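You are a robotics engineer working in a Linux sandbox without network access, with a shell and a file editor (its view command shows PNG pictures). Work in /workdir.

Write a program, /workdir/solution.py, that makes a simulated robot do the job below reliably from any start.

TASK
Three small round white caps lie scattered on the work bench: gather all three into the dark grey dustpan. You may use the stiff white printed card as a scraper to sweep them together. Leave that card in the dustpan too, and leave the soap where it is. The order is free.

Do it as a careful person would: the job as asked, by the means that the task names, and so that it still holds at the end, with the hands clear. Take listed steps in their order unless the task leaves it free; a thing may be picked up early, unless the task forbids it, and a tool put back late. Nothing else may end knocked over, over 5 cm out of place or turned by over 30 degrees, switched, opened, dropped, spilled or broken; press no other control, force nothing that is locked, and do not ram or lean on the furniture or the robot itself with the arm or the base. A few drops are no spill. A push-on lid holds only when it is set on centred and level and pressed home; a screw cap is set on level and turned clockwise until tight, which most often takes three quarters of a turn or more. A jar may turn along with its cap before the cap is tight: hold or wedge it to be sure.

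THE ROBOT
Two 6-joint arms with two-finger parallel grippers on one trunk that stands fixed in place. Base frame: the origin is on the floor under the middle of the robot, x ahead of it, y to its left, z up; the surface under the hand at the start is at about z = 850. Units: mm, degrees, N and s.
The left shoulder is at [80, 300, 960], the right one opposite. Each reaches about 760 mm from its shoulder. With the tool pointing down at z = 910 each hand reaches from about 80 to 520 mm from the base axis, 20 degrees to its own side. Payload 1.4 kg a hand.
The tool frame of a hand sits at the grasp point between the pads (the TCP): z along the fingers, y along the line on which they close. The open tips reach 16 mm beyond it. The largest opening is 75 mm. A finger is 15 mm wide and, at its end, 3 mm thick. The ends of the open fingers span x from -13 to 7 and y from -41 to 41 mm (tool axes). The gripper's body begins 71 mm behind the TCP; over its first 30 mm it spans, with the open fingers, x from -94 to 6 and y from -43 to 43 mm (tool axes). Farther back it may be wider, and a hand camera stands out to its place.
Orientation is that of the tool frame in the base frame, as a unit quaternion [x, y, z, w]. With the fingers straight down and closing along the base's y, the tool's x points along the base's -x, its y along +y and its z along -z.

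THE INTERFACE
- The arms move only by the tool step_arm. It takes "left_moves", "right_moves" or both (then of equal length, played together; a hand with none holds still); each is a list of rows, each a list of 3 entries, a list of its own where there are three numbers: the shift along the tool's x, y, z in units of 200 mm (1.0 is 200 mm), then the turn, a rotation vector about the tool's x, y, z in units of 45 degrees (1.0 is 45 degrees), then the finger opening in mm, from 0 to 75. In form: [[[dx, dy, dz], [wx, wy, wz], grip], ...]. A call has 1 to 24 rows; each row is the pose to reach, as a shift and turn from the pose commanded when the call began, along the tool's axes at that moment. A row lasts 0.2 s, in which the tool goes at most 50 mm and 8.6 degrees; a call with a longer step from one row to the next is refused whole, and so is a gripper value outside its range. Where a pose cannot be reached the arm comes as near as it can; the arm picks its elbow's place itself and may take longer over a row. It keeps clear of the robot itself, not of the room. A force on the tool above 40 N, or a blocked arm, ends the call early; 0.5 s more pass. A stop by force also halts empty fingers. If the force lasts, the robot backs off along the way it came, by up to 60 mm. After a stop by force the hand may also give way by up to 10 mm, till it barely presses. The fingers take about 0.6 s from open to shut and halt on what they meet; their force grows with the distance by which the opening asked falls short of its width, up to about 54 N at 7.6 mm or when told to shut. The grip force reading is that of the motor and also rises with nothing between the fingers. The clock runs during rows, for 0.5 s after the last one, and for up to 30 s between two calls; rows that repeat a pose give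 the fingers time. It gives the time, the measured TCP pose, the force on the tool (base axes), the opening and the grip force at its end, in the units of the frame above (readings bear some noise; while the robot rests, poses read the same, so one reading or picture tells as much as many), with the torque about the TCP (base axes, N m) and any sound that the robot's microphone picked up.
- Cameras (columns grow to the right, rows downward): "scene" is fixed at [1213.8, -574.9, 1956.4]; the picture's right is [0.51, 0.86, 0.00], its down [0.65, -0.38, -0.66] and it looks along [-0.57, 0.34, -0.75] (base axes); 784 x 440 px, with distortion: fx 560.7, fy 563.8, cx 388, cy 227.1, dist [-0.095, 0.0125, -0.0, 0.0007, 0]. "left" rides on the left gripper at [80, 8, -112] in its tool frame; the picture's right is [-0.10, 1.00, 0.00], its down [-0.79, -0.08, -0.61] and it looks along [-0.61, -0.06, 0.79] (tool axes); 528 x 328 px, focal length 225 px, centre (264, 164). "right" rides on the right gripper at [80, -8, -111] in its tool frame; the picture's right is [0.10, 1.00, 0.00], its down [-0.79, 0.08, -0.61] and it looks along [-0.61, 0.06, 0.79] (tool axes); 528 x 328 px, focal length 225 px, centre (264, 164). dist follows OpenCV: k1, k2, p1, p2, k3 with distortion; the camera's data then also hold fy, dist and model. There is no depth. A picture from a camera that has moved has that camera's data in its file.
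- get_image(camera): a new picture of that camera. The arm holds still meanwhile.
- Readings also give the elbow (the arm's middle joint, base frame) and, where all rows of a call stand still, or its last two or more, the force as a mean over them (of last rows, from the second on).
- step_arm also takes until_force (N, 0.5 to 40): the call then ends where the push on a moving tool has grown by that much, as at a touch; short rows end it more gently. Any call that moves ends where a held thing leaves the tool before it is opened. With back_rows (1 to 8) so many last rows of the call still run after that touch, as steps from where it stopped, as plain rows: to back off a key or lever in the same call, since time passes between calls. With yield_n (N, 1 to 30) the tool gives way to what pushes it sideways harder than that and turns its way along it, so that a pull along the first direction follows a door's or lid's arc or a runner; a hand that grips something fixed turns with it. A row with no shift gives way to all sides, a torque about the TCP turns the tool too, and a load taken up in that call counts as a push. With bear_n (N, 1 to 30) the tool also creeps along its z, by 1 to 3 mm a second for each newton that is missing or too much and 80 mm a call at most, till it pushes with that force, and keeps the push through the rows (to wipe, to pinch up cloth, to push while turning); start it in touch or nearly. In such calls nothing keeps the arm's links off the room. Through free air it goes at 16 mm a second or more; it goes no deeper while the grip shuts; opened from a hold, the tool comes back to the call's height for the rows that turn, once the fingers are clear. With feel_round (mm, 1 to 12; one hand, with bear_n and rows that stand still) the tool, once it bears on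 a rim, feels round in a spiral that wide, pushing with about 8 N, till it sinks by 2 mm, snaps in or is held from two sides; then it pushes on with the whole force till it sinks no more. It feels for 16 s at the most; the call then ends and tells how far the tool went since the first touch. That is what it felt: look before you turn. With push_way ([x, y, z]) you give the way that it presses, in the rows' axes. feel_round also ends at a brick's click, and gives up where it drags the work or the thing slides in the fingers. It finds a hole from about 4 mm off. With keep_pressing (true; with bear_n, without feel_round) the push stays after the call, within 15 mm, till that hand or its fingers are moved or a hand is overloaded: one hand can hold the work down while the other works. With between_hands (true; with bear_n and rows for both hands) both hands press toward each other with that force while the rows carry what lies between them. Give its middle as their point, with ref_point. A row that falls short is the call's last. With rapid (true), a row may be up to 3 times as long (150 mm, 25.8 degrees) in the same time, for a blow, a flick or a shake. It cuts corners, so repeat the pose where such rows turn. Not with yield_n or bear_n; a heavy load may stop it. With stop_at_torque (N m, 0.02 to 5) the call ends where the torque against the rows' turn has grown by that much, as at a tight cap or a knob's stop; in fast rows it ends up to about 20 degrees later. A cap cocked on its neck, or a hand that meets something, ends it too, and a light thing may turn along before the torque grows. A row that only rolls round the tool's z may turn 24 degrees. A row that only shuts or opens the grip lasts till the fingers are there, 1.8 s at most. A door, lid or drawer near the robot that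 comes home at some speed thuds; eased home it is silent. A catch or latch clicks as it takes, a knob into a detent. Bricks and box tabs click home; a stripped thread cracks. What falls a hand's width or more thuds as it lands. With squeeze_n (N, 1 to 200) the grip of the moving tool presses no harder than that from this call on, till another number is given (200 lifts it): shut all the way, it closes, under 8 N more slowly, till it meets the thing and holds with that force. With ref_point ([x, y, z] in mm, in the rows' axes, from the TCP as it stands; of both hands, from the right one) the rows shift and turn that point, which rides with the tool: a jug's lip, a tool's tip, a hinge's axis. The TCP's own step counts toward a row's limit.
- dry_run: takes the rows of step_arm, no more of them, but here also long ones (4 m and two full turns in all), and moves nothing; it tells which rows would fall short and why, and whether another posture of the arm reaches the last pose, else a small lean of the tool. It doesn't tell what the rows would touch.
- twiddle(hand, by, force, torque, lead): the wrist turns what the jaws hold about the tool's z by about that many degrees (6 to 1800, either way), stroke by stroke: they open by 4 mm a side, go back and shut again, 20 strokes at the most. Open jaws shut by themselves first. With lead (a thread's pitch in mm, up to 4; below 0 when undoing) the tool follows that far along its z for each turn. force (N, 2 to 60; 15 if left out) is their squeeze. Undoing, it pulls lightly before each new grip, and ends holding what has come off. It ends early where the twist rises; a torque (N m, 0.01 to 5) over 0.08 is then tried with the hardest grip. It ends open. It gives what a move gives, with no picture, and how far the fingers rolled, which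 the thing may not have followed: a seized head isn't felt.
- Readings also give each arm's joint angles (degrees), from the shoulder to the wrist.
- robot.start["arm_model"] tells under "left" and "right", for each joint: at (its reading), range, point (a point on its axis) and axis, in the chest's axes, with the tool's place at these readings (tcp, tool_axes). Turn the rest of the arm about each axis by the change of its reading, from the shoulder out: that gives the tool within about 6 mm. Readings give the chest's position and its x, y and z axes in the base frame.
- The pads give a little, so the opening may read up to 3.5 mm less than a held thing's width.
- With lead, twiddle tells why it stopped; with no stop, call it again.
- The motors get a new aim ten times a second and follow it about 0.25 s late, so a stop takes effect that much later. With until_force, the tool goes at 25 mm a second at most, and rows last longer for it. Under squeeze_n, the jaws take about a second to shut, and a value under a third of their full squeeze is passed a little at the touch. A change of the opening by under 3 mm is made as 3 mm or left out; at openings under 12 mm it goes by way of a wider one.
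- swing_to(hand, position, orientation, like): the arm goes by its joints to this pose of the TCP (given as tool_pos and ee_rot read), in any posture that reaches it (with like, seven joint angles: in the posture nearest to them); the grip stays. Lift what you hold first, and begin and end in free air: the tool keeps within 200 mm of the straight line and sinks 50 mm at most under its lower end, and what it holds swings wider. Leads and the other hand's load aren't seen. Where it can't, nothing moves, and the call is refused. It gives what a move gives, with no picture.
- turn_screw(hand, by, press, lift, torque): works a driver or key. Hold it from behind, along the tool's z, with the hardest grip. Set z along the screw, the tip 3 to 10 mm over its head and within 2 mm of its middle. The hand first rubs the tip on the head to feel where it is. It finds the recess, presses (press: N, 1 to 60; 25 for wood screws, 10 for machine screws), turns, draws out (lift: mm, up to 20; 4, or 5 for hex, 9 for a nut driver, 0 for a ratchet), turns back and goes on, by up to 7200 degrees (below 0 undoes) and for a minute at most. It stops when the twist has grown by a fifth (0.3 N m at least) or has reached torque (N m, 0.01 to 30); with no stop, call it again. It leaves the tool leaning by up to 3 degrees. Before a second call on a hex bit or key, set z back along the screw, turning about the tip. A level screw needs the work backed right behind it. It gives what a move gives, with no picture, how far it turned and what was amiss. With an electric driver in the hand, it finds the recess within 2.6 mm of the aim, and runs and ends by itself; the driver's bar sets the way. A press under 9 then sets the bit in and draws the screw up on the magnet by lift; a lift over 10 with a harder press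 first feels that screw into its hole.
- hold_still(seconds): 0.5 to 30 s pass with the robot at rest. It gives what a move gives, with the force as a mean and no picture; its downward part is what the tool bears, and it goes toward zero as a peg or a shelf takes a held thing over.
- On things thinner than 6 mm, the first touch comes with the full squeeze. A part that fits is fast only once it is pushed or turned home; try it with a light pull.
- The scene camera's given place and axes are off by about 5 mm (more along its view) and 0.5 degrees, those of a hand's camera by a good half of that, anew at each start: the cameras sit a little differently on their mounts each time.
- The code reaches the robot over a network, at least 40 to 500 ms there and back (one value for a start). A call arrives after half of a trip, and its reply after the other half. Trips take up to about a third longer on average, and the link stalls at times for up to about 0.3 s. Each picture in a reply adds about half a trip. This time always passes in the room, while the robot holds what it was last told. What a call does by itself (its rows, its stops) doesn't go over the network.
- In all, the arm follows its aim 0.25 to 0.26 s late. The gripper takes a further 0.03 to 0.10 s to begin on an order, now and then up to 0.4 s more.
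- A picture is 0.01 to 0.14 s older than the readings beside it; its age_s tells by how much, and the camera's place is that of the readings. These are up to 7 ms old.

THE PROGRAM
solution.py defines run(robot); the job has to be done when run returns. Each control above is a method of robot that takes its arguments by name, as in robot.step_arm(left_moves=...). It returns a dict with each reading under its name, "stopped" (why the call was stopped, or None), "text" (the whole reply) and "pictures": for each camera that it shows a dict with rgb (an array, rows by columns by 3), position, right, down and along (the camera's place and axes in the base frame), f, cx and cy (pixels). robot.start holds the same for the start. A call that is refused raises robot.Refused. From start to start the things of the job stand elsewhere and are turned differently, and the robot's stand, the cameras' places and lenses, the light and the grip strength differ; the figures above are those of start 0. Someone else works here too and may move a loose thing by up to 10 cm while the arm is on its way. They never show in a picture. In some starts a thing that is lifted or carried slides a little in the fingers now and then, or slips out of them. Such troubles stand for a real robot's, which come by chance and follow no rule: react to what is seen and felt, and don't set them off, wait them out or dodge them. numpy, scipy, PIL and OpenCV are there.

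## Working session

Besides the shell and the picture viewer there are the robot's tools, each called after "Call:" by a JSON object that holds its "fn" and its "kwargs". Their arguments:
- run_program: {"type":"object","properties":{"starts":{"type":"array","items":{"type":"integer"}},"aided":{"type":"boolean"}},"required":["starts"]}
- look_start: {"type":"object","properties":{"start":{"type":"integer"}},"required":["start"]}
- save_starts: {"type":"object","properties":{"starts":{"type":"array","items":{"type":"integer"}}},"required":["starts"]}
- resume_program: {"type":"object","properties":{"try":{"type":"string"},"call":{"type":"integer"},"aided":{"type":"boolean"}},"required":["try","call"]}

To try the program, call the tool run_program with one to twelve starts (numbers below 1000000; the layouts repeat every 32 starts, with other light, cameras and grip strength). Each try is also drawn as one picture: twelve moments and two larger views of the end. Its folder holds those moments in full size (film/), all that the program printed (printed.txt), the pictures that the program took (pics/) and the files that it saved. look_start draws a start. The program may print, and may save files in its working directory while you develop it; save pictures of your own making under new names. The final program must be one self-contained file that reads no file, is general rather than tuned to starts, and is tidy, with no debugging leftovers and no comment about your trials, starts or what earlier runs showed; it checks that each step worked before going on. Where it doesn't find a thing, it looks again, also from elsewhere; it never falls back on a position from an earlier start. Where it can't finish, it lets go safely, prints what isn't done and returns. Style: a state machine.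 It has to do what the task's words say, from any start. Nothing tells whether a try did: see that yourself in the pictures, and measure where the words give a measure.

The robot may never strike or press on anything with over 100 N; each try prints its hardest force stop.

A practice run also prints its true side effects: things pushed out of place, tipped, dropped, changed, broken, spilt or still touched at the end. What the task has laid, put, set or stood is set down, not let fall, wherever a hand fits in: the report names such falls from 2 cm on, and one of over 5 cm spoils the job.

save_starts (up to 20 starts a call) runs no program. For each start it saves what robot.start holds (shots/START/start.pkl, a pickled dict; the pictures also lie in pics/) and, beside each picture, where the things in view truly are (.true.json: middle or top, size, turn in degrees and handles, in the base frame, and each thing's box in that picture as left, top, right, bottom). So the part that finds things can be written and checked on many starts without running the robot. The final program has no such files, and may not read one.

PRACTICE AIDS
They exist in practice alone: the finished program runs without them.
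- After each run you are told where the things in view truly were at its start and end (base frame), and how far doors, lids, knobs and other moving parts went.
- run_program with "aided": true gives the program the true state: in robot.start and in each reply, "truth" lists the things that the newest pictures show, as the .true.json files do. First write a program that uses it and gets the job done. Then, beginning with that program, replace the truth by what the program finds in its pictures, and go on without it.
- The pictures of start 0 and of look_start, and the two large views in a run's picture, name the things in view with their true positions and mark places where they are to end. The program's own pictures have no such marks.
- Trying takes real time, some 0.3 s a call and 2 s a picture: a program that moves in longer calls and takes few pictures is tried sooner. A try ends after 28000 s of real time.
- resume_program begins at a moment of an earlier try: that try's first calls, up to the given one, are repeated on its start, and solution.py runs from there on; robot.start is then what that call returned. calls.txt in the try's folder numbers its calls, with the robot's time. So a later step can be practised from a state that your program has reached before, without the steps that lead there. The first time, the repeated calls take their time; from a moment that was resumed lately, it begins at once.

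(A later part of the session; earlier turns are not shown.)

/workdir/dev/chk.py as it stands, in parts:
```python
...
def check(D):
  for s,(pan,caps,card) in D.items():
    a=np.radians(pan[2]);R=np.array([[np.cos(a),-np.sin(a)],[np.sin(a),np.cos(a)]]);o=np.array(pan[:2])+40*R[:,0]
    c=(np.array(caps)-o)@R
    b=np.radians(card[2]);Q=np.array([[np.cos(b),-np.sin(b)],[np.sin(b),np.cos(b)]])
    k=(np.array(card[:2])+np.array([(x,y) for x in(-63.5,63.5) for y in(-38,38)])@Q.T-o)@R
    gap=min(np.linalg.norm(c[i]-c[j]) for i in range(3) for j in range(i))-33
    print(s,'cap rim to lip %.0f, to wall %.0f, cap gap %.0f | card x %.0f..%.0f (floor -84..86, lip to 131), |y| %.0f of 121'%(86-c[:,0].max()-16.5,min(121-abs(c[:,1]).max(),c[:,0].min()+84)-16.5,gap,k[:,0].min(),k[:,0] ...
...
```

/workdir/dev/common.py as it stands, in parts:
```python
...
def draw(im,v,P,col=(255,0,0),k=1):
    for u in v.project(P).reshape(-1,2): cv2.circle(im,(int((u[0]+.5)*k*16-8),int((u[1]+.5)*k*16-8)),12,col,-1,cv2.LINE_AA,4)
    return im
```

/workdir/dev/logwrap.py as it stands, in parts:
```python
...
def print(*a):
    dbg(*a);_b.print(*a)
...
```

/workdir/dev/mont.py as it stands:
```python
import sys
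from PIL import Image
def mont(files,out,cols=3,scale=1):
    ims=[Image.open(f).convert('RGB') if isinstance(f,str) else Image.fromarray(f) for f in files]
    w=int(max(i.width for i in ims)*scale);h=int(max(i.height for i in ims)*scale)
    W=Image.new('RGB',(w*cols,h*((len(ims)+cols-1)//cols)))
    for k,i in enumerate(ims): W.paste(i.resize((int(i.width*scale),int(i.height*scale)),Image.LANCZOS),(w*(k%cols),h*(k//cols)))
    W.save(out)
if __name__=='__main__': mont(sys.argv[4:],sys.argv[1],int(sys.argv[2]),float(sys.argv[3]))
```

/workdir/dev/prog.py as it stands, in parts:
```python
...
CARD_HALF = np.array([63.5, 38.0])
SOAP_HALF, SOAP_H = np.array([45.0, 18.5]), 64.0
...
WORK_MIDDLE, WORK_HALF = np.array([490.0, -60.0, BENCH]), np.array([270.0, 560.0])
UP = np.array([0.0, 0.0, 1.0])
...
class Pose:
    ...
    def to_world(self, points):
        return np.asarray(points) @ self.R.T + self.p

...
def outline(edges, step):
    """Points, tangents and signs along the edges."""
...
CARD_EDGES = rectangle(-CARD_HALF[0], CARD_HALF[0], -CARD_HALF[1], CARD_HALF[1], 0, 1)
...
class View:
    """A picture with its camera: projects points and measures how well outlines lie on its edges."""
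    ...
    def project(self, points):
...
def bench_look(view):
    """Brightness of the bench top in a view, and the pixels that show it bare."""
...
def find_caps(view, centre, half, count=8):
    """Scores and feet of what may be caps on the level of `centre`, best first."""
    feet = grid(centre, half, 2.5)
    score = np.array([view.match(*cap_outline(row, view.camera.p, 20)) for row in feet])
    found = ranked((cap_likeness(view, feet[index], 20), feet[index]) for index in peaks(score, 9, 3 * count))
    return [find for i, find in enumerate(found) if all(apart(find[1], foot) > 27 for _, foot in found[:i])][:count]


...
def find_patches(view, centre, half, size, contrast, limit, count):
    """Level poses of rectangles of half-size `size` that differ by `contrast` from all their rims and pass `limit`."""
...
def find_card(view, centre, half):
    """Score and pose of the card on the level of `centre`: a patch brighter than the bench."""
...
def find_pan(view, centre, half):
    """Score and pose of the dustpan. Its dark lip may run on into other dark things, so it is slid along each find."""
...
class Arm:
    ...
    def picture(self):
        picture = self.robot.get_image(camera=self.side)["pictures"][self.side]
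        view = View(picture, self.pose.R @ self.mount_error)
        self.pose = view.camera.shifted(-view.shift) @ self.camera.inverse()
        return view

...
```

View /tmp/m.png

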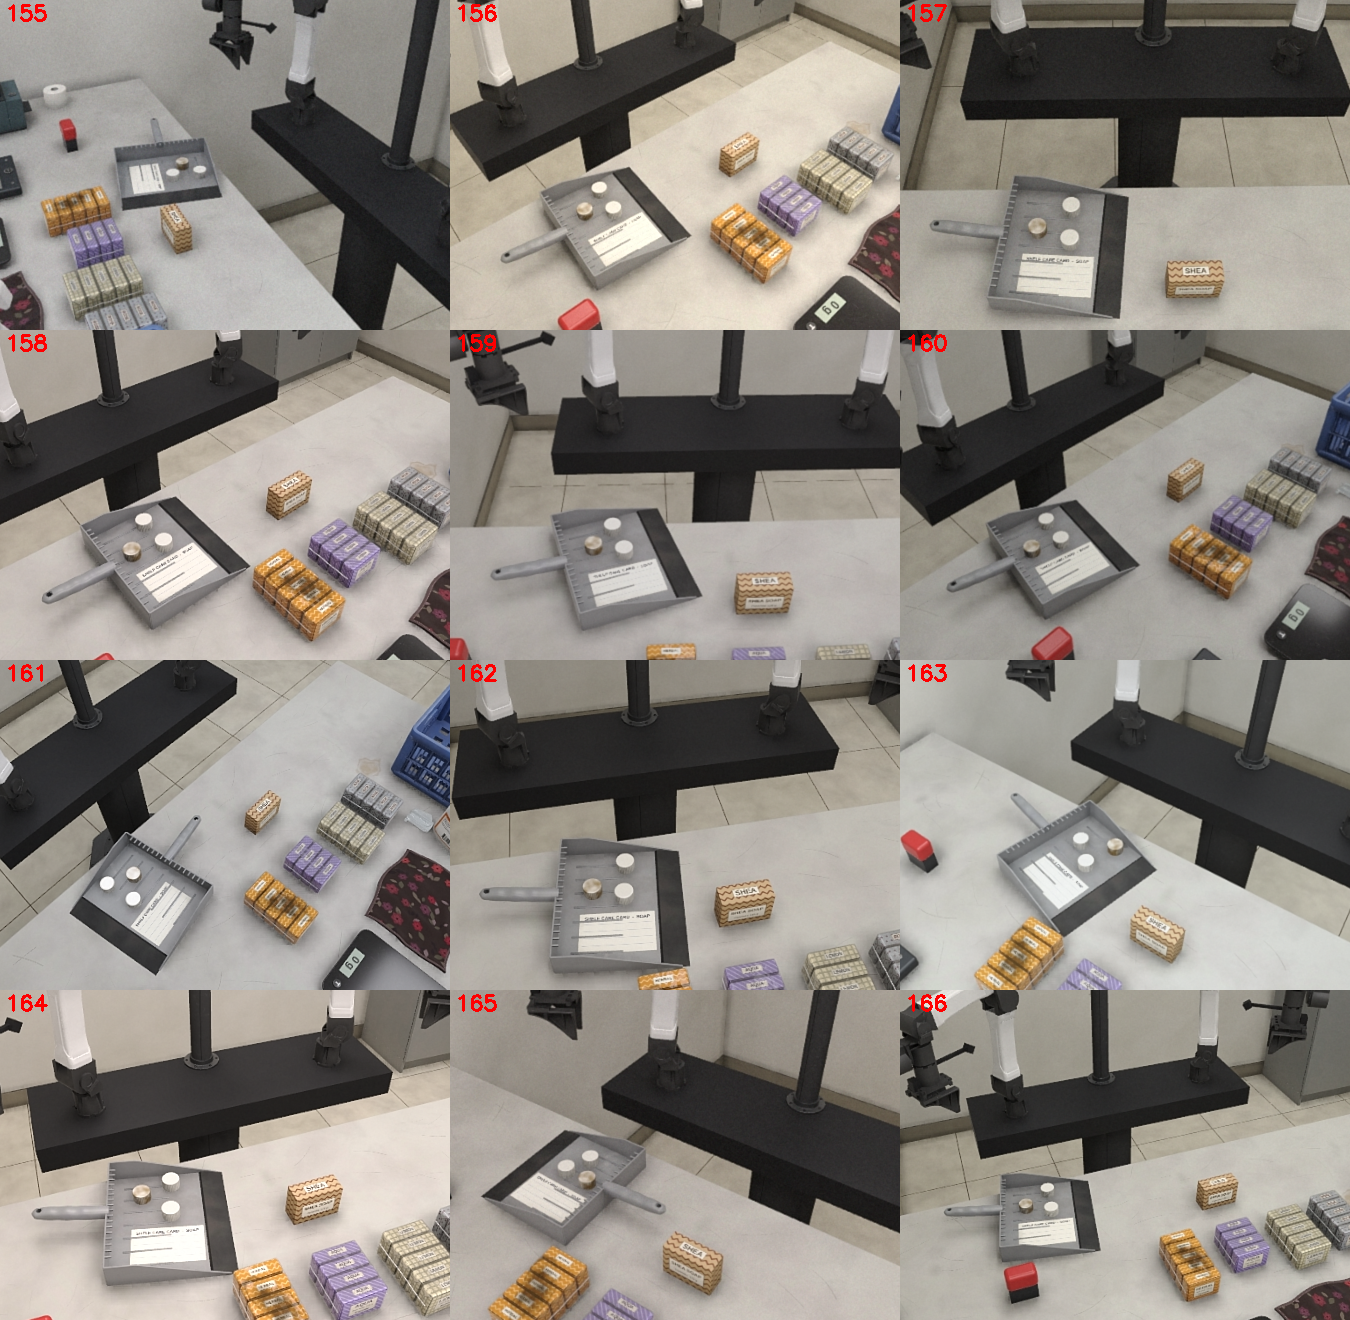

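Call:
{"fn": "run_program", "kwargs": {"starts": [167,168,169,170,171,172,173,174,175,176,177,178]}}

```text
start 167: the program ran to its end; ended at 331 s after 189 calls; force stops 0; side effects: none; picture: runs/039_start167/film.png
truly, at the start (base frame, mm): lime shampoo cap middle [410.0, 20.0, 860.0], turned 90.0 degrees; dustpan middle [454.0, -257.0, 882.0], turned 89.0 degrees; gummy bottle cap middle [560.0, 170.0, 860.0], turned 90.0 degrees; musk shampoo cap middle [430.0, 140.0, 860.0], turned 90.0 degrees; shelf care card middle [550.0, 30.0, 914.0], turned 90.0 degrees; shea soap box middle [550.0, 30.0, 882.0], turned 90.0 degrees; self-inking stamp middle [670.0, -470.0, 894.0], turned -90.0 degrees; stamp's sprung foot middle [670.0, -470.0, 869.0], slid to -0.0 (shut 0.0, open 12.0); dusty rose soap pack middle [730.0, 245.0, 879.0], turned 90.0 degrees; sticky herbal soap pack middle [730.0, -130.0, 878.0], turned 90.0 degrees; dusty lemon soap pack middle [740.0, 130.0, 878.0], turned 90.0 degrees; dusty aqua soap pack middle [720.0, 0.0, 878.0], turned 90.0 degrees
truly, at the end (base frame, mm): lime shampoo cap middle [356.0, -181.0, 864.0], turned 47.0 degrees; dustpan middle [437.0, -257.0, 882.0], turned 87.0 degrees; gummy bottle cap middle [528.0, -239.0, 864.0], turned 11.0 degrees; musk shampoo cap middle [370.0, -236.0, 864.0], turned 138.0 degrees; shelf care card middle [456.0, -200.0, 854.0], turned 11.0 degrees
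truly, parts that move: stamp's sprung foot slides from 0 (shut) to 12 (open) mm: -0 at the start, -0 to -0 on the way, -0 at the end; scan key slides from 0 (shut) to 2 (open) mm: -0 at the start, -0 to -0 on the way, -0 at the end; kitchen scale tare button slides from 0 (shut) to 2 (open) mm: -0 at the start, -0 to -0 on the way, -0 at the end
lay_card: something is in the way
Done: the three caps and the card lie in the dustpan.

start 168: the program ran to its end; ended at 331 s after 175 calls; force stops 0; side effects: none; picture: runs/039_start168/film.png
truly, at the start (base frame, mm): lime shampoo cap middle [460.0, 170.0, 860.0], turned 90.0 degrees; dustpan middle [508.0, -281.0, 882.0], turned 73.0 degrees; gummy bottle cap middle [610.0, 320.0, 860.0], turned 90.0 degrees; musk shampoo cap middle [480.0, 290.0, 860.0], turned 90.0 degrees; shelf care card middle [600.0, 180.0, 914.0], turned 90.0 degrees; shea soap box middle [600.0, 180.0, 882.0], turned 90.0 degrees; dusty lemon soap pack middle [790.0, 280.0, 878.0], turned 90.0 degrees; dusty rose soap pack middle [780.0, 395.0, 879.0], turned 90.0 degrees; dusty aqua soap pack middle [770.0, 150.0, 878.0], turned 90.0 degrees; self-inking stamp middle [720.0, -320.0, 894.0], turned -90.0 degrees; stamp's sprung foot middle [720.0, -320.0, 869.0], slid to -0.0 (shut 0.0, open 12.0)
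truly, at the end (base frame, mm): lime shampoo cap middle [492.0, -204.0, 864.0], turned 47.0 degrees; dustpan middle [503.0, -279.0, 882.0], turned 73.0 degrees; gummy bottle cap middle [502.0, -264.0, 864.0], turned 90.0 degrees; musk shampoo cap middle [435.0, -223.0, 864.0], turned 28.0 degrees; shelf care card middle [556.0, -236.0, 854.0], turned 74.0 degrees
truly, parts that move: stamp's sprung foot slides from 0 (shut) to 12 (open) mm: -0 at the start, -0 to -0 on the way, -0 at the end; print key slides from 0 (shut) to 2 (open) mm: -0 at the start, -0 to -0 on the way, -0 at the end; top pedestal drawer slides from 0 (shut) to 455 (open) mm: 0 at the start, 0 to 0 on the way, 0 at the end; spray bottle trigger turns from 0 (shut) to 20 (open) degrees: -0 at the start, -0 to -0 on the way, -0 at the end
take_cap: the fingers do not get to the cap
Done: the three caps and the card lie in the dustpan.

start 169: the program ran to its end; ended at 203 s after 130 calls; force stops 0; side effects: none; picture: runs/039_start169/film.png
truly, at the start (base frame, mm): lime shampoo cap middle [360.0, 20.0, 860.0], turned 90.0 degrees; dustpan middle [431.0, -234.0, 882.0], turned -95.0 degrees; gummy bottle cap middle [510.0, 170.0, 860.0], turned 90.0 degrees; musk shampoo cap middle [380.0, 140.0, 860.0], turned 90.0 degrees; shelf care card middle [500.0, 30.0, 914.0], turned 90.0 degrees; self-inking stamp middle [620.0, -470.0, 894.0], turned -90.0 degrees; stamp's sprung foot middle [620.0, -470.0, 869.0], slid to -0.0 (shut 0.0, open 12.0); dusty rose soap pack middle [680.0, 245.0, 879.0], turned 90.0 degrees; shea soap box middle [500.0, 30.0, 882.0], turned 90.0 degrees; sticky herbal soap pack middle [680.0, -130.0, 878.0], turned 90.0 degrees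; dusty lemon soap pack middle [690.0, 130.0, 878.0], turned 90.0 degrees; dusty aqua soap pack middle [670.0, 0.0, 878.0], turned 90.0 degrees; scan key middle [800.0, -370.0, 879.0], slid to -0.0 (shut 0.0, open 2.0)
truly, at the end (base frame, mm): lime shampoo cap middle [410.0, -306.0, 864.0], turned 46.0 degrees; dustpan middle [431.0, -235.0, 882.0], turned -95.0 degrees; gummy bottle cap middle [385.0, -235.0, 863.0], turned 101.0 degrees; musk shampoo cap middle [341.0, -300.0, 864.0], turned 18.0 degrees; shelf care card middle [478.0, -301.0, 854.0], turned 84.0 degrees
truly, parts that move: stamp's sprung foot slides from 0 (shut) to 12 (open) mm: -0 at the start, -0 to -0 on the way, -0 at the end; scan key slides from 0 (shut) to 2 (open) mm: -0 at the start, -0 to -0 on the way, -0 at the end; kitchen scale tare button slides from 0 (shut) to 2 (open) mm: -0 at the start, -0 to -0 on the way, -0 at the end
Done: the three caps and the card lie in the dustpan.

start 170: the program ran to its end; ended at 190 s after 123 calls; force stops 0; side effects: none; picture: runs/039_start170/film.png
truly, at the start (base frame, mm): lime shampoo cap middle [410.0, -30.0, 860.0], turned 90.0 degrees; dustpan middle [473.0, -417.0, 882.0], turned 83.0 degrees; gummy bottle cap middle [560.0, 120.0, 860.0], turned 90.0 degrees; musk shampoo cap middle [430.0, 90.0, 860.0], turned 90.0 degrees; shelf care card middle [550.0, -20.0, 914.0], turned 90.0 degrees; shea soap box middle [550.0, -20.0, 882.0], turned 90.0 degrees; self-inking stamp middle [670.0, -520.0, 894.0], turned -90.0 degrees; stamp's sprung foot middle [670.0, -520.0, 869.0], slid to -0.0 (shut 0.0, open 12.0); dusty rose soap pack middle [730.0, 195.0, 879.0], turned 90.0 degrees; sticky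 herbal soap pack middle [730.0, -180.0, 878.0], turned 90.0 degrees; dusty aqua soap pack middle [720.0, -50.0, 878.0], turned 90.0 degrees; dusty lemon soap pack middle [740.0, 80.0, 878.0], turned 90.0 degrees
truly, at the end (base frame, mm): lime shampoo cap middle [464.0, -342.0, 864.0], turned 46.0 degrees; dustpan middle [475.0, -417.0, 882.0], turned 83.0 degrees; gummy bottle cap middle [429.0, -388.0, 864.0], turned -58.0 degrees; musk shampoo cap middle [398.0, -336.0, 864.0], turned 37.0 degrees; shelf care card middle [530.0, -367.0, 854.0], turned 83.0 degrees
truly, parts that move: stamp's sprung foot slides from 0 (shut) to 12 (open) mm: -0 at the start, -0 to -0 on the way, -0 at the end; top pedestal drawer slides from 0 (shut) to 455 (open) mm: 0 at the start, 0 to 0 on the way, 0 at the end
Done: the three caps and the card lie in the dustpan.

start 171: the program ran to its end; ended at 164 s after 118 calls; force stops 0; side effects: none; picture: runs/039_start171/film.png
truly, at the start (base frame, mm): lime shampoo cap middle [410.0, -30.0, 860.0], turned 90.0 degrees; dustpan middle [500.0, -358.0, 882.0], turned 90.0 degrees; gummy bottle cap middle [560.0, 120.0, 860.0], turned 90.0 degrees; musk shampoo cap middle [430.0, 90.0, 860.0], turned 90.0 degrees; shelf care card middle [550.0, -20.0, 914.0], turned 90.0 degrees; shea soap box middle [550.0, -20.0, 882.0], turned 90.0 degrees; self-inking stamp middle [670.0, -520.0, 894.0], turned -90.0 degrees; stamp's sprung foot middle [670.0, -520.0, 869.0], slid to -0.0 (shut 0.0, open 12.0); dusty rose soap pack middle [730.0, 195.0, 879.0], turned 90.0 degrees; sticky herbal soap pack middle [730.0, -180.0, 878.0], turned 90.0 degrees; dusty aqua soap pack middle [720.0, -50.0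, 878.0], turned 90.0 degrees; dusty lemon soap pack middle [740.0, 80.0, 878.0], turned 90.0 degrees
truly, at the end (base frame, mm): lime shampoo cap middle [484.0, -321.0, 864.0], turned 47.0 degrees; dustpan middle [500.0, -358.0, 882.0], turned 90.0 degrees; gummy bottle cap middle [420.0, -346.0, 863.0], turned 110.0 degrees; musk shampoo cap middle [434.0, -289.0, 864.0], turned 25.0 degrees; shelf care card middle [549.0, -302.0, 854.0], turned 90.0 degrees
truly, parts that move: stamp's sprung foot slides from 0 (shut) to 12 (open) mm: -0 at the start, -0 to -0 on the way, -0 at the end; scan key slides from 0 (shut) to 2 (open) mm: -0 at the start, -0 to -0 on the way, -0 at the end; kitchen scale tare button slides from 0 (shut) to 2 (open) mm: -0 at the start, -0 to -0 on the way, -0 at the end
Done: the three caps and the card lie in the dustpan.

start 172: the program ran to its end; ended at 201 s after 137 calls; force stops 0; side effects: none; picture: runs/039_start172/film.png
truly, at the start (base frame, mm): lime shampoo cap middle [410.0, 20.0, 860.0], turned 90.0 degrees; dustpan middle [500.0, -308.0, 882.0], turned 90.0 degrees; gummy bottle cap middle [560.0, 170.0, 860.0], turned 90.0 degrees; musk shampoo cap middle [430.0, 140.0, 860.0], turned 90.0 degrees; shelf care card middle [550.0, 30.0, 914.0], turned 90.0 degrees; shea soap box middle [550.0, 30.0, 882.0], turned 90.0 degrees; self-inking stamp middle [670.0, -470.0, 894.0], turned -90.0 degrees; stamp's sprung foot middle [670.0, -470.0, 869.0], slid to -0.0 (shut 0.0, open 12.0); dusty rose soap pack middle [730.0, 245.0, 879.0], turned 90.0 degrees; sticky herbal soap pack middle [730.0, -130.0, 878.0], turned 90.0 degrees; dusty lemon soap pack middle [740.0, 130.0, 878.0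], turned 90.0 degrees; dusty aqua soap pack middle [720.0, 0.0, 878.0], turned 90.0 degrees
truly, at the end (base frame, mm): lime shampoo cap middle [480.0, -236.0, 864.0], turned 47.0 degrees; dustpan middle [500.0, -308.0, 882.0], turned 90.0 degrees; gummy bottle cap middle [450.0, -285.0, 864.0], turned -73.0 degrees; musk shampoo cap middle [415.0, -236.0, 864.0], turned 44.0 degrees; shelf care card middle [551.0, -253.0, 854.0], turned 88.0 degrees
truly, parts that move: stamp's sprung foot slides from 0 (shut) to 12 (open) mm: -0 at the start, -0 to -0 on the way, -0 at the end; scan key slides from 0 (shut) to 2 (open) mm: -0 at the start, -0 to -0 on the way, -0 at the end; kitchen scale tare button slides from 0 (shut) to 2 (open) mm: -0 at the start, -0 to -0 on the way, -0 at the end
Done: the three caps and the card lie in the dustpan.

start 173: the program ran to its end; ended at 252 s after 144 calls; force stops 0; side effects: none; picture: runs/039_start173/film.png
truly, at the start (base frame, mm): lime shampoo cap middle [460.0, 70.0, 860.0], turned 90.0 degrees; dustpan middle [508.0, -245.0, 882.0], turned -87.0 degrees; gummy bottle cap middle [610.0, 220.0, 860.0], turned 90.0 degrees; musk shampoo cap middle [480.0, 190.0, 860.0], turned 90.0 degrees; shelf care card middle [600.0, 80.0, 914.0], turned 90.0 degrees; shea soap box middle [600.0, 80.0, 882.0], turned 90.0 degrees; dusty rose soap pack middle [780.0, 295.0, 879.0], turned 90.0 degrees; dusty lemon soap pack middle [790.0, 180.0, 878.0], turned 90.0 degrees; self-inking stamp middle [720.0, -420.0, 894.0], turned -90.0 degrees; dusty aqua soap pack middle [770.0, 50.0, 878.0], turned 90.0 degrees
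truly, at the end (base frame, mm): lime shampoo cap middle [492.0, -321.0, 864.0], turned 46.0 degrees; dustpan middle [505.0, -248.0, 882.0], turned -86.0 degrees; gummy bottle cap middle [442.0, -270.0, 864.0], turned 70.0 degrees; musk shampoo cap middle [421.0, -328.0, 864.0], turned -12.0 degrees; shelf care card middle [561.0, -301.0, 854.0], turned 93.0 degrees
truly, parts that move: scan key slides from 0 (shut) to 2 (open) mm: -0 at the start, -0 to -0 on the way, -0 at the end; stamp's sprung foot slides from 0 (shut) to 12 (open) mm: -0 at the start, -0 to -0 on the way, -0 at the end
Done: the three caps and the card lie in the dustpan.

start 174: the program ran to its end; ended at 172 s after 114 calls; force stops 0; side effects: none; picture: runs/039_start174/film.png
truly, at the start (base frame, mm): lime shampoo cap middle [460.0, -30.0, 860.0], turned 90.0 degrees; dustpan middle [499.0, -350.0, 882.0], turned 93.0 degrees; gummy bottle cap middle [610.0, 120.0, 860.0], turned 90.0 degrees; musk shampoo cap middle [480.0, 90.0, 860.0], turned 90.0 degrees; shelf care card middle [600.0, -20.0, 914.0], turned 90.0 degrees; shea soap box middle [600.0, -20.0, 882.0], turned 90.0 degrees; self-inking stamp middle [720.0, -520.0, 894.0], turned -90.0 degrees; stamp's sprung foot middle [720.0, -520.0, 869.0], slid to -0.0 (shut 0.0, open 12.0); dusty rose soap pack middle [780.0, 195.0, 879.0], turned 90.0 degrees; sticky herbal soap pack middle [780.0, -180.0, 878.0], turned 90.0 degrees; dusty aqua soap pack middle [770.0, -50.0, 878.0], turned 90.0 degrees; dusty lemon soap pack middle [790.0, 80.0, 878.0], turned 90.0 degrees
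truly, at the end (base frame, mm): lime shampoo cap middle [475.0, -281.0, 864.0], turned 51.0 degrees; dustpan middle [497.0, -350.0, 882.0], turned 93.0 degrees; gummy bottle cap middle [480.0, -332.0, 864.0], turned 3.0 degrees; musk shampoo cap middle [429.0, -307.0, 864.0], turned 64.0 degrees; shelf care card middle [549.0, -292.0, 854.0], turned 90.0 degrees
truly, parts that move: stamp's sprung foot slides from 0 (shut) to 12 (open) mm: -0 at the start, -0 to -0 on the way, -0 at the end; scan key slides from 0 (shut) to 2 (open) mm: -0 at the start, -0 to -0 on the way, -0 at the end; kitchen scale tare button slides from 0 (shut) to 2 (open) mm: -0 at the start, -0 to -0 on the way, -0 at the end
Done: the three caps and the card lie in the dustpan.

start 175: the program ran to its end; ended at 198 s after 140 calls; force stops 0; side effects: none; picture: runs/039_start175/film.png
truly, at the start (base frame, mm): lime shampoo cap middle [460.0, -30.0, 860.0], turned 90.0 degrees; dustpan middle [550.0, -358.0, 882.0], turned 90.0 degrees; gummy bottle cap middle [610.0, 120.0, 860.0], turned 90.0 degrees; musk shampoo cap middle [480.0, 90.0, 860.0], turned 90.0 degrees; shelf care card middle [600.0, -20.0, 914.0], turned 90.0 degrees; shea soap box middle [600.0, -20.0, 882.0], turned 90.0 degrees; dusty rose soap pack middle [780.0, 195.0, 879.0], turned 90.0 degrees
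truly, at the end (base frame, mm): lime shampoo cap middle [534.0, -284.0, 864.0], turned 58.0 degrees; dustpan middle [553.0, -355.0, 882.0], turned 90.0 degrees; gummy bottle cap middle [503.0, -333.0, 864.0], turned -40.0 degrees; musk shampoo cap middle [472.0, -288.0, 864.0], turned 47.0 degrees; shelf care card middle [601.0, -299.0, 854.0], turned 85.0 degrees
truly, parts that move: stamp's sprung foot slides from 0 (shut) to 12 (open) mm: -0 at the start, -0 to -0 on the way, -0 at the end; scan key slides from 0 (shut) to 2 (open) mm: -0 at the start, -0 to -0 on the way, -0 at the end; kitchen scale tare button slides from 0 (shut) to 2 (open) mm: -0 at the start, -0 to -0 on the way, -0 at the end
Done: the three caps and the card lie in the dustpan.

start 176: the program ran to its end; ended at 198 s after 116 calls; force stops 0; side effects: none; picture: runs/039_start176/film.png
truly, at the start (base frame, mm): lime shampoo cap middle [410.0, 20.0, 860.0], turned 90.0 degrees; dustpan middle [479.0, -317.0, 882.0], turned 84.0 degrees; gummy bottle cap middle [560.0, 170.0, 860.0], turned 90.0 degrees; musk shampoo cap middle [430.0, 140.0, 860.0], turned 90.0 degrees; shelf care card middle [550.0, 30.0, 914.0], turned 90.0 degrees; shea soap box middle [550.0, 30.0, 882.0], turned 90.0 degrees; self-inking stamp middle [670.0, -470.0, 894.0], turned -90.0 degrees; stamp's sprung foot middle [670.0, -470.0, 869.0], slid to -0.0 (shut 0.0, open 12.0); dusty rose soap pack middle [730.0, 245.0, 879.0], turned 90.0 degrees; sticky herbal soap pack middle [730.0, -130.0, 878.0], turned 90.0 degrees; dusty lemon soap pack middle [740.0, 130.0, 878.0], turned 90.0 degrees; dusty aqua soap pack middle [720.0, 0.0, 878.0], turned 90.0 degrees
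truly, at the end (base frame, mm): lime shampoo cap middle [472.0, -243.0, 864.0], turned 55.0 degrees; dustpan middle [479.0, -317.0, 882.0], turned 84.0 degrees; gummy bottle cap middle [468.0, -292.0, 864.0], turned -45.0 degrees; musk shampoo cap middle [418.0, -265.0, 864.0], turned 48.0 degrees; shelf care card middle [536.0, -266.0, 854.0], turned 86.0 degrees
truly, parts that move: stamp's sprung foot slides from 0 (shut) to 12 (open) mm: -0 at the start, -0 to -0 on the way, -0 at the end; scan key slides from 0 (shut) to 2 (open) mm: -0 at the start, -0 to -0 on the way, -0 at the end; kitchen scale tare button slides from 0 (shut) to 2 (open) mm: -0 at the start, -0 to -0 on the way, -0 at the end
Done: the three caps and the card lie in the dustpan.

start 177: the program ran to its end; ended at 174 s after 114 calls; force stops 0; side effects: none; picture: runs/039_start177/film.png
truly, at the start (base frame, mm): lime shampoo cap middle [460.0, -30.0, 860.0], turned 90.0 degrees; dustpan middle [550.0, -367.0, 882.0], turned 95.0 degrees; gummy bottle cap middle [610.0, 120.0, 860.0], turned 90.0 degrees; musk shampoo cap middle [480.0, 90.0, 860.0], turned 90.0 degrees; shelf care card middle [600.0, -20.0, 914.0], turned 90.0 degrees; shea soap box middle [600.0, -20.0, 882.0], turned 90.0 degrees; dusty rose soap pack middle [780.0, 195.0, 879.0], turned 90.0 degrees; dusty lemon soap pack middle [790.0, 80.0, 878.0], turned 90.0 degrees
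truly, at the end (base frame, mm): lime shampoo cap middle [528.0, -297.0, 864.0], turned 55.0 degrees; dustpan middle [550.0, -367.0, 882.0], turned 95.0 degrees; gummy bottle cap middle [534.0, -346.0, 864.0], turned -18.0 degrees; musk shampoo cap middle [484.0, -338.0, 864.0], turned 60.0 degrees; shelf care card middle [595.0, -306.0, 854.0], turned 92.0 degrees
truly, parts that move: stamp's sprung foot slides from 0 (shut) to 12 (open) mm: -0 at the start, -0 to -0 on the way, -0 at the end; scan key slides from 0 (shut) to 2 (open) mm: -0 at the start, -0 to -0 on the way, -0 at the end; kitchen scale tare button slides from 0 (shut) to 2 (open) mm: -0 at the start, -0 to -0 on the way, -0 at the end; top pedestal drawer slides from 0 (shut) to 455 (open) mm: 0 at the start, 0 to 0 on the way, 0 at the end
Done: the three caps and the card lie in the dustpan.

start 178: the program ran to its end; ended at 205 s after 136 calls; force stops 0; side effects: none; picture: runs/039_start178/film.png
truly, at the start (base frame, mm): lime shampoo cap middle [410.0, 20.0, 860.0], turned 90.0 degrees; dustpan middle [476.0, -279.0, 882.0], turned 105.0 degrees; gummy bottle cap middle [560.0, 170.0, 860.0], turned 90.0 degrees; musk shampoo cap middle [430.0, 140.0, 860.0], turned 90.0 degrees; shelf care card middle [550.0, 30.0, 914.0], turned 90.0 degrees; shea soap box middle [550.0, 30.0, 882.0], turned 90.0 degrees; dusty rose soap pack middle [730.0, 245.0, 879.0], turned 90.0 degrees; dusty lemon soap pack middle [740.0, 130.0, 878.0], turned 90.0 degrees; self-inking stamp middle [670.0, -470.0, 894.0], turned -90.0 degrees; stamp's sprung foot middle [670.0, -470.0, 869.0], slid to -0.0 (shut 0.0, open 12.0); dusty aqua soap pack middle [720.0, 0.0,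 878.0], turned 90.0 degrees
truly, at the end (base frame, mm): lime shampoo cap middle [440.0, -215.0, 864.0], turned 60.0 degrees; dustpan middle [475.0, -280.0, 882.0], turned 105.0 degrees; gummy bottle cap middle [424.0, -272.0, 864.0], turned -40.0 degrees; musk shampoo cap middle [372.0, -233.0, 864.0], turned 47.0 degrees; shelf care card middle [509.0, -214.0, 854.0], turned 106.0 degrees
truly, parts that move: stamp's sprung foot slides from 0 (shut) to 12 (open) mm: -0 at the start, -0 to -0 on the way, -0 at the end; scan key slides from 0 (shut) to 2 (open) mm: -0 at the start, -0 to -0 on the way, -0 at the end
Done: the three caps and the card lie in the dustpan.
```

```bash
cd /workdir/dev; python3 - <<'E'
from chk import check
check({
167:((437,-257,87),[(356,-181),(528,-239),(370,-236)],(456,-200,11)),
168:((503,-279,73),[(492,-204),(502,-264),(435,-223)],(556,-236,74)),
169:((431,-235,-95),[(410,-306),(385,-235),(341,-300)],(478,-301,84)),
170:((475,-417,83),[(464,-342),(429,-388),(398,-336)],(530,-367,83)),
171:((500,-358,90),[(484,-321),(420,-346),(434,-289)],(549,-302,90)),
172:((500,-308,90),[(480,-236),(450,-285),(415,-236)],(551,-253,88)),
173:((505,-248,-86),[(492,-321),(442,-270),(421,-328)],(561,-301,93)),
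174:((497,-350,93),[(475,-281),(480,-332),(429,-307)],(549,-292,90)),
175:((553,-355,90),[(534,-284),(503,-333),(472,-288)],(601,-299,85)),
176:((479,-317,84),[(472,-243),(468,-292),(418,-265)],(536,-266,86)),
177:((550,-367,95),[(528,-297),(534,-346),(484,-338)],(595,-306,92)),
178:((475,-280,105),[(440,-215),(424,-272),(372,-233)],(509,-214,106))})
E
ls ../runs/039_start167/pics | grep png | head -30 | tr '\n' ' '; awk '{printf "%s:%s ",$1,$4}' ../runs/039_start167/calls.txt | cut -c1-900
```

```text
167 cap rim to lip 38, to wall 15, cap gap 24 | card x -34..70 (floor -84..86, lip to 131), |y| 87 of 121
168 cap rim to lip 41, to wall 23, cap gap 27 | card x -48..81 (floor -84..86, lip to 131), |y| 77 of 121
169 cap rim to lip 37, to wall 21, cap gap 36 | card x -43..86 (floor -84..86, lip to 131), |y| 92 of 121
170 cap rim to lip 36, to wall 18, cap gap 25 | card x -47..80 (floor -84..86, lip to 131), |y| 86 of 121
171 cap rim to lip 40, to wall 24, cap gap 26 | card x -48..80 (floor -84..86, lip to 131), |y| 87 of 121
172 cap rim to lip 38, to wall 20, cap gap 24 | card x -50..80 (floor -84..86, lip to 131), |y| 91 of 121
173 cap rim to lip 36, to wall 15, cap gap 29 | card x -47..81 (floor -84..86, lip to 131), |y| 91 of 121
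174 cap rim to lip 39, to wall 39, cap gap 18 | card x -50..81 (floor -84..86, lip to 131), |y| 96 of 121
175 cap rim to lip 38, to wall 24, cap gap 22 | card x -51..83 (floor -84..86, lip to 131), |y| 91 of 121
176 cap rim to lip 37, to wall 38, cap gap 16 | card x -48..81 (floor -84..86, lip to 131), |y| 92 of 121
177 cap rim to lip 38, to wall 41, cap gap 16 | card x -49..82 (floor -84..86, lip to 131), |y| 91 of 121
178 cap rim to lip 37, to wall 17, cap gap 26 | card x -49..79 (floor -84..86, lip to 131), |y| 89 of 121
000_left.png 000_right.png 000_scene.png 003_right.png 007_left.png 008_scene.png 012_left.png 017_right.png 021_scene.png 025_left.png 030_right.png 032_right.png 036_right.png 040_scene.png 041_scene.png 044_scene.png 045_scene.png 049_scene.png 058_scene.png 062_right.png 066_scene.png 070_right.png 072_right.png 076_right.png 080_scene.png 081_scene.png 084_scene.png 092_scene.png 096_right.png 098_right.png 1:step_arm 2:swing_to 3:get_image 4:step_arm 5:swing_to 6:get_image 7:get_image 8:swing_to 9:step_arm 10:get_image 11:swing_to 12:swing_to 13:step_arm 14:get_image 15:step_arm 16:swing_to 17:get_image 18:swing_to 19:step_arm 20:get_image 21:swing_to 22:swing_to 23:step_arm 24:get_image 25:step_arm 26:get_image 27:step_arm 28:step_arm 29:get_image 30:step_arm 31:step_arm 32:get_image 33:get_image 34:step_arm 35:step_arm 36:get_image 37:get_image 38:step_arm 39:step_arm 40:get_image 41:step_arm 42:step_arm 43:step_arm 44:step_arm 45:step_arm 46:swing_to 47:get_image 48:swing_to 49:step_arm 50:get_image 51:step_arm 52:swing_to 53:get_image 54:swing_to 55:step_arm 56:get_image 57:step_arm 58:get_image 59:step_arm 60:step_arm 61:get_image 62:step_arm 63:step_arm 64:get_image 65:get_image 66:step_arm 67:step_arm 68:get_image 69:step_arm 70:step_arm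 71:step_arm 72:step_arm 73:step_arm 74:swing_
```

View /workdir/runs/039_start167/film.png

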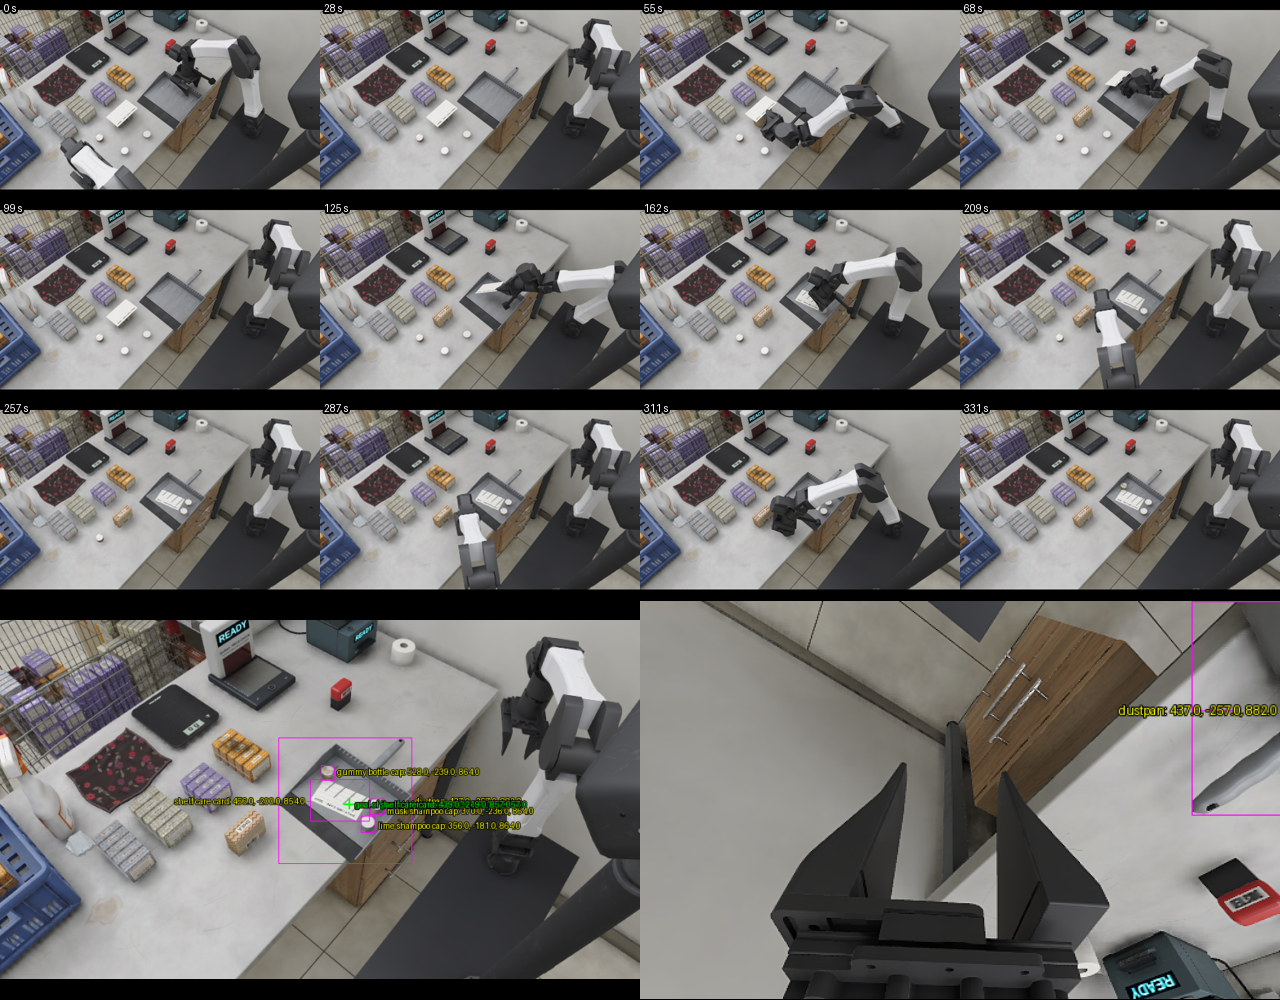

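```bash
cd /workdir/dev; python3 - <<'E'
import cv2,numpy as np
d='../runs/039_start167/pics/'
ims=[]
for n in ('021_scene','041_scene','044_scene','045_scene','049_scene','058_scene'):
    im=cv2.imread(d+n+'.png')[60:340,250:620]
    im=cv2.resize(im,None,fx=1.2,fy=1.2);cv2.putText(im,n,(5,20),0,0.7,(0,0,255),2);ims.append(im)
cv2.imwrite('/tmp/m.png',np.vstack([np.hstack(ims[:3]),np.hstack(ims[3:])]))
E
```

```text
(no output)
```

View /tmp/m.png

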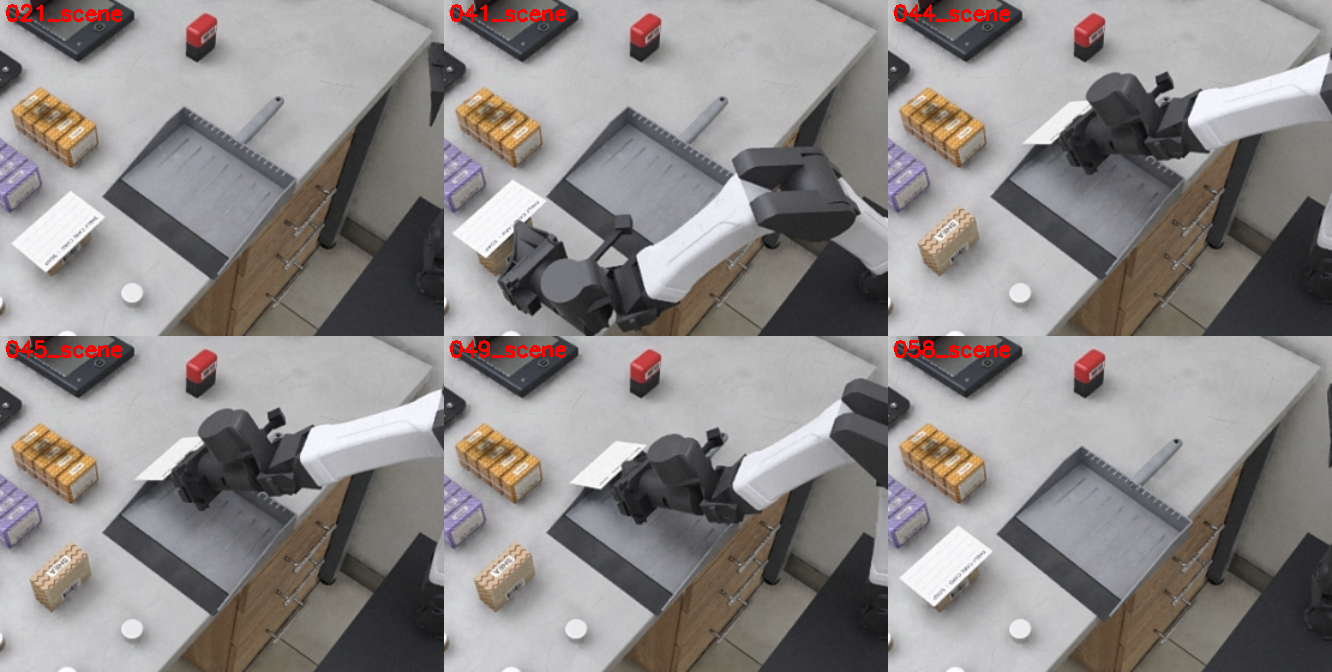

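```bash
cd /workdir/dev; cat ../runs/039_start167/pics/021_scene.json 2>/dev/null | head -c 600; ls ../runs/039_start167/pics/*.json | head -5; sed -n 1,40p common.py
```

```text
{"position": [66.0, 336.3, 1784.0], "right": [-0.7584, -0.6518, 0.0], "down": [-0.5317, 0.6187, -0.5784], "along": [0.377, -0.4387, -0.8157], "f": 560.7, "cx": 388.0, "cy": 227.1, "fy": 563.8, "dist": [-0.095, 0.0125, -0.0, 0.0007, 0], "model": "radial", "age_s": 0.032}../runs/039_start167/pics/000_left.json
../runs/039_start167/pics/000_right.json
../runs/039_start167/pics/000_scene.json
../runs/039_start167/pics/003_right.json
../runs/039_start167/pics/007_left.json
import pickle,json,glob,time,os,sys
from mont import mont
import numpy as np,cv2
np.set_printoptions(precision=1,suppress=True,linewidth=170)
def pics(run,cam=None):
    L=pickle.load(open(run+'/log.pkl','rb'));last=None
    for i,(n,k,d) in enumerate(L):
        if 'time_s' in d:last=d
        for c,p in d.get('pictures',{}).items():
            if cam is None or c in cam: yield i,c,p,last,{o['name']:o for o in d.get('truth',[])}
def draw(im,v,P,col=(255,0,0),k=1):
    for u in v.project(P).reshape(-1,2): cv2.circle(im,(int((u[0]+.5)*k*16-8),int((u[1]+.5)*k*16-8)),12,col,-1,cv2.LINE_AA,4)
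    return im
```

```bash
cd /workdir/dev; cat > t40.py <<'E'
from prog import *
from common import *
def load(run,n):
    d=json.load(open(f'../runs/{run}/pics/{n}.json'));d['rgb']=cv2.imread(f'../runs/{run}/pics/{n}.png')[...,::-1].copy();d['position']=np.array(d['position']);return View(d)
if __name__=='__main__':
  for n in ('008_scene','012_left','021_scene','025_left','058_scene','062_right','066_scene'):
    v=load('039_start167',n)
    s,p=find_pan(v,WORK_MIDDLE,WORK_HALF)
    c=find_card(v,WORK_MIDDLE+SOAP_H*UP,WORK_HALF)
    print(n,'pan %.2f'%s,p and p.p,p and round(p.yaw),'card %.2f'%c[0],c[1] and c[1].p,[(round(float(a),2),b[:2].round().tolist()) for a,b in find_caps(v,WORK_MIDDLE,WORK_HALF)[:4]])
E
python3 t40.py
```

```text
008_scene pan 1.00 [ 463.8 -233.4  850.1] 90 card 0.49 [561.1  17.8 914. ] [(0.87, [415.0, 8.0]), (0.85, [435.0, 128.0]), (0.72, [568.0, 158.0]), (0.4, [680.0, 252.0])]
012_left pan 0.54 [ 861.8 -318.6  849.9] 173 card 0.49 [518.1  50.5 913.9] [(0.41, [700.0, 270.0]), (0.39, [642.0, 268.0]), (0.37, [638.0, 135.0]), (0.27, [692.0, 150.0])]
021_scene pan 1.01 [ 463.8 -233.4  850.1] 90 card 0.47 [561.4  17.8 914. ] [(0.87, [415.0, 8.0]), (0.85, [435.0, 128.0]), (0.71, [568.0, 158.0]), (0.43, [680.0, 252.0])]
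025_left pan 0.61 [ 863.1 -311.3  849.9] 174 card 0.48 [518.2  50.6 913.9] [(0.39, [698.0, 270.0]), (0.39, [645.0, 262.0]), (0.3, [748.0, -322.0]), (0.28, [692.0, 150.0])]
058_scene pan 0.99 [ 448.7 -233.5  850.1] 87 card 0.84 [560.3  16.4 914.1] [(0.87, [415.0, 8.0]), (0.85, [435.0, 128.0]), (0.71, [568.0, 158.0]), (0.39, [680.0, 252.0])]
062_right pan 0.48 [ 440.4 -216.1  850. ] 88 card 0.81 [553.1  24.  914.1] [(0.51, [410.0, 22.0]), (0.42, [532.0, -540.0]), (0.35, [468.0, -225.0]), (0.35, [418.0, -285.0])]
066_scene pan 0.99 [ 448.9 -233.6  850.1] 87 card 0.84 [560.4  16.3 914.1] [(0.87, [415.0, 8.0]), (0.85, [435.0, 128.0]), (0.71, [568.0, 158.0]), (0.4, [680.0, 252.0])]
```

```bash
cd /workdir/dev; cat > t41.py <<'E'
from t40 import *
ims=[]
for n in ('021_scene','058_scene','025_left'):
    v=load('039_start167',n)
    cen=WORK_MIDDLE+SOAP_H*UP
    P=find_patches(v,cen,WORK_HALF,CARD_HALF,0.12,bench_look(v)[0]+0.08,4)
    print(n,bench_look(v)[0],[(p.p[:2].round().tolist(),round(p.yaw)) for p in P])
    s,c=find_card(v,cen,WORK_HALF);print(s,c.p,c.yaw)
    k=5;u=v.project(c.p).astype(int)
    if 'left' in n:k=2
    im=cv2.resize(v.picture['rgb'],None,fx=k,fy=k,interpolation=cv2.INTER_CUBIC)
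    draw(im,v,c.to_world(outline(CARD_EDGES,4)[0]),k=k)
    x,y=np.maximum(u*k-220,0)
    crop=np.zeros((440,440,3),np.uint8);part=im[y:y+440,x:x+440];crop[:part.shape[0],:part.shape[1]]=part
    ims.append(crop)
cv2.imwrite('/tmp/m.png',np.hstack(ims)[...,::-1])
E
python3 t41.py
```

```text
021_scene 5.364048 [([566.0, 24.0], 125), ([578.0, 52.0], 45), ([558.0, -4.0], 45), ([570.0, -32.0], 120)]
0.4732548544413972 [561.4  17.8 914. ] 97.05484528523523
058_scene 5.365037 [([570.0, 20.0], 125), ([578.0, 48.0], 45), ([574.0, -8.0], 130), ([574.0, -36.0], 125)]
0.8401981028716473 [560.3  16.4 914.1] 93.23600065672471
025_left 5.259697 [([530.0, 60.0], 90), ([502.0, 48.0], 30), ([514.0, 20.0], 120), ([502.0, 76.0], 0)]
0.48217150422645977 [518.2  50.6 913.9] 86.53218564084332
```

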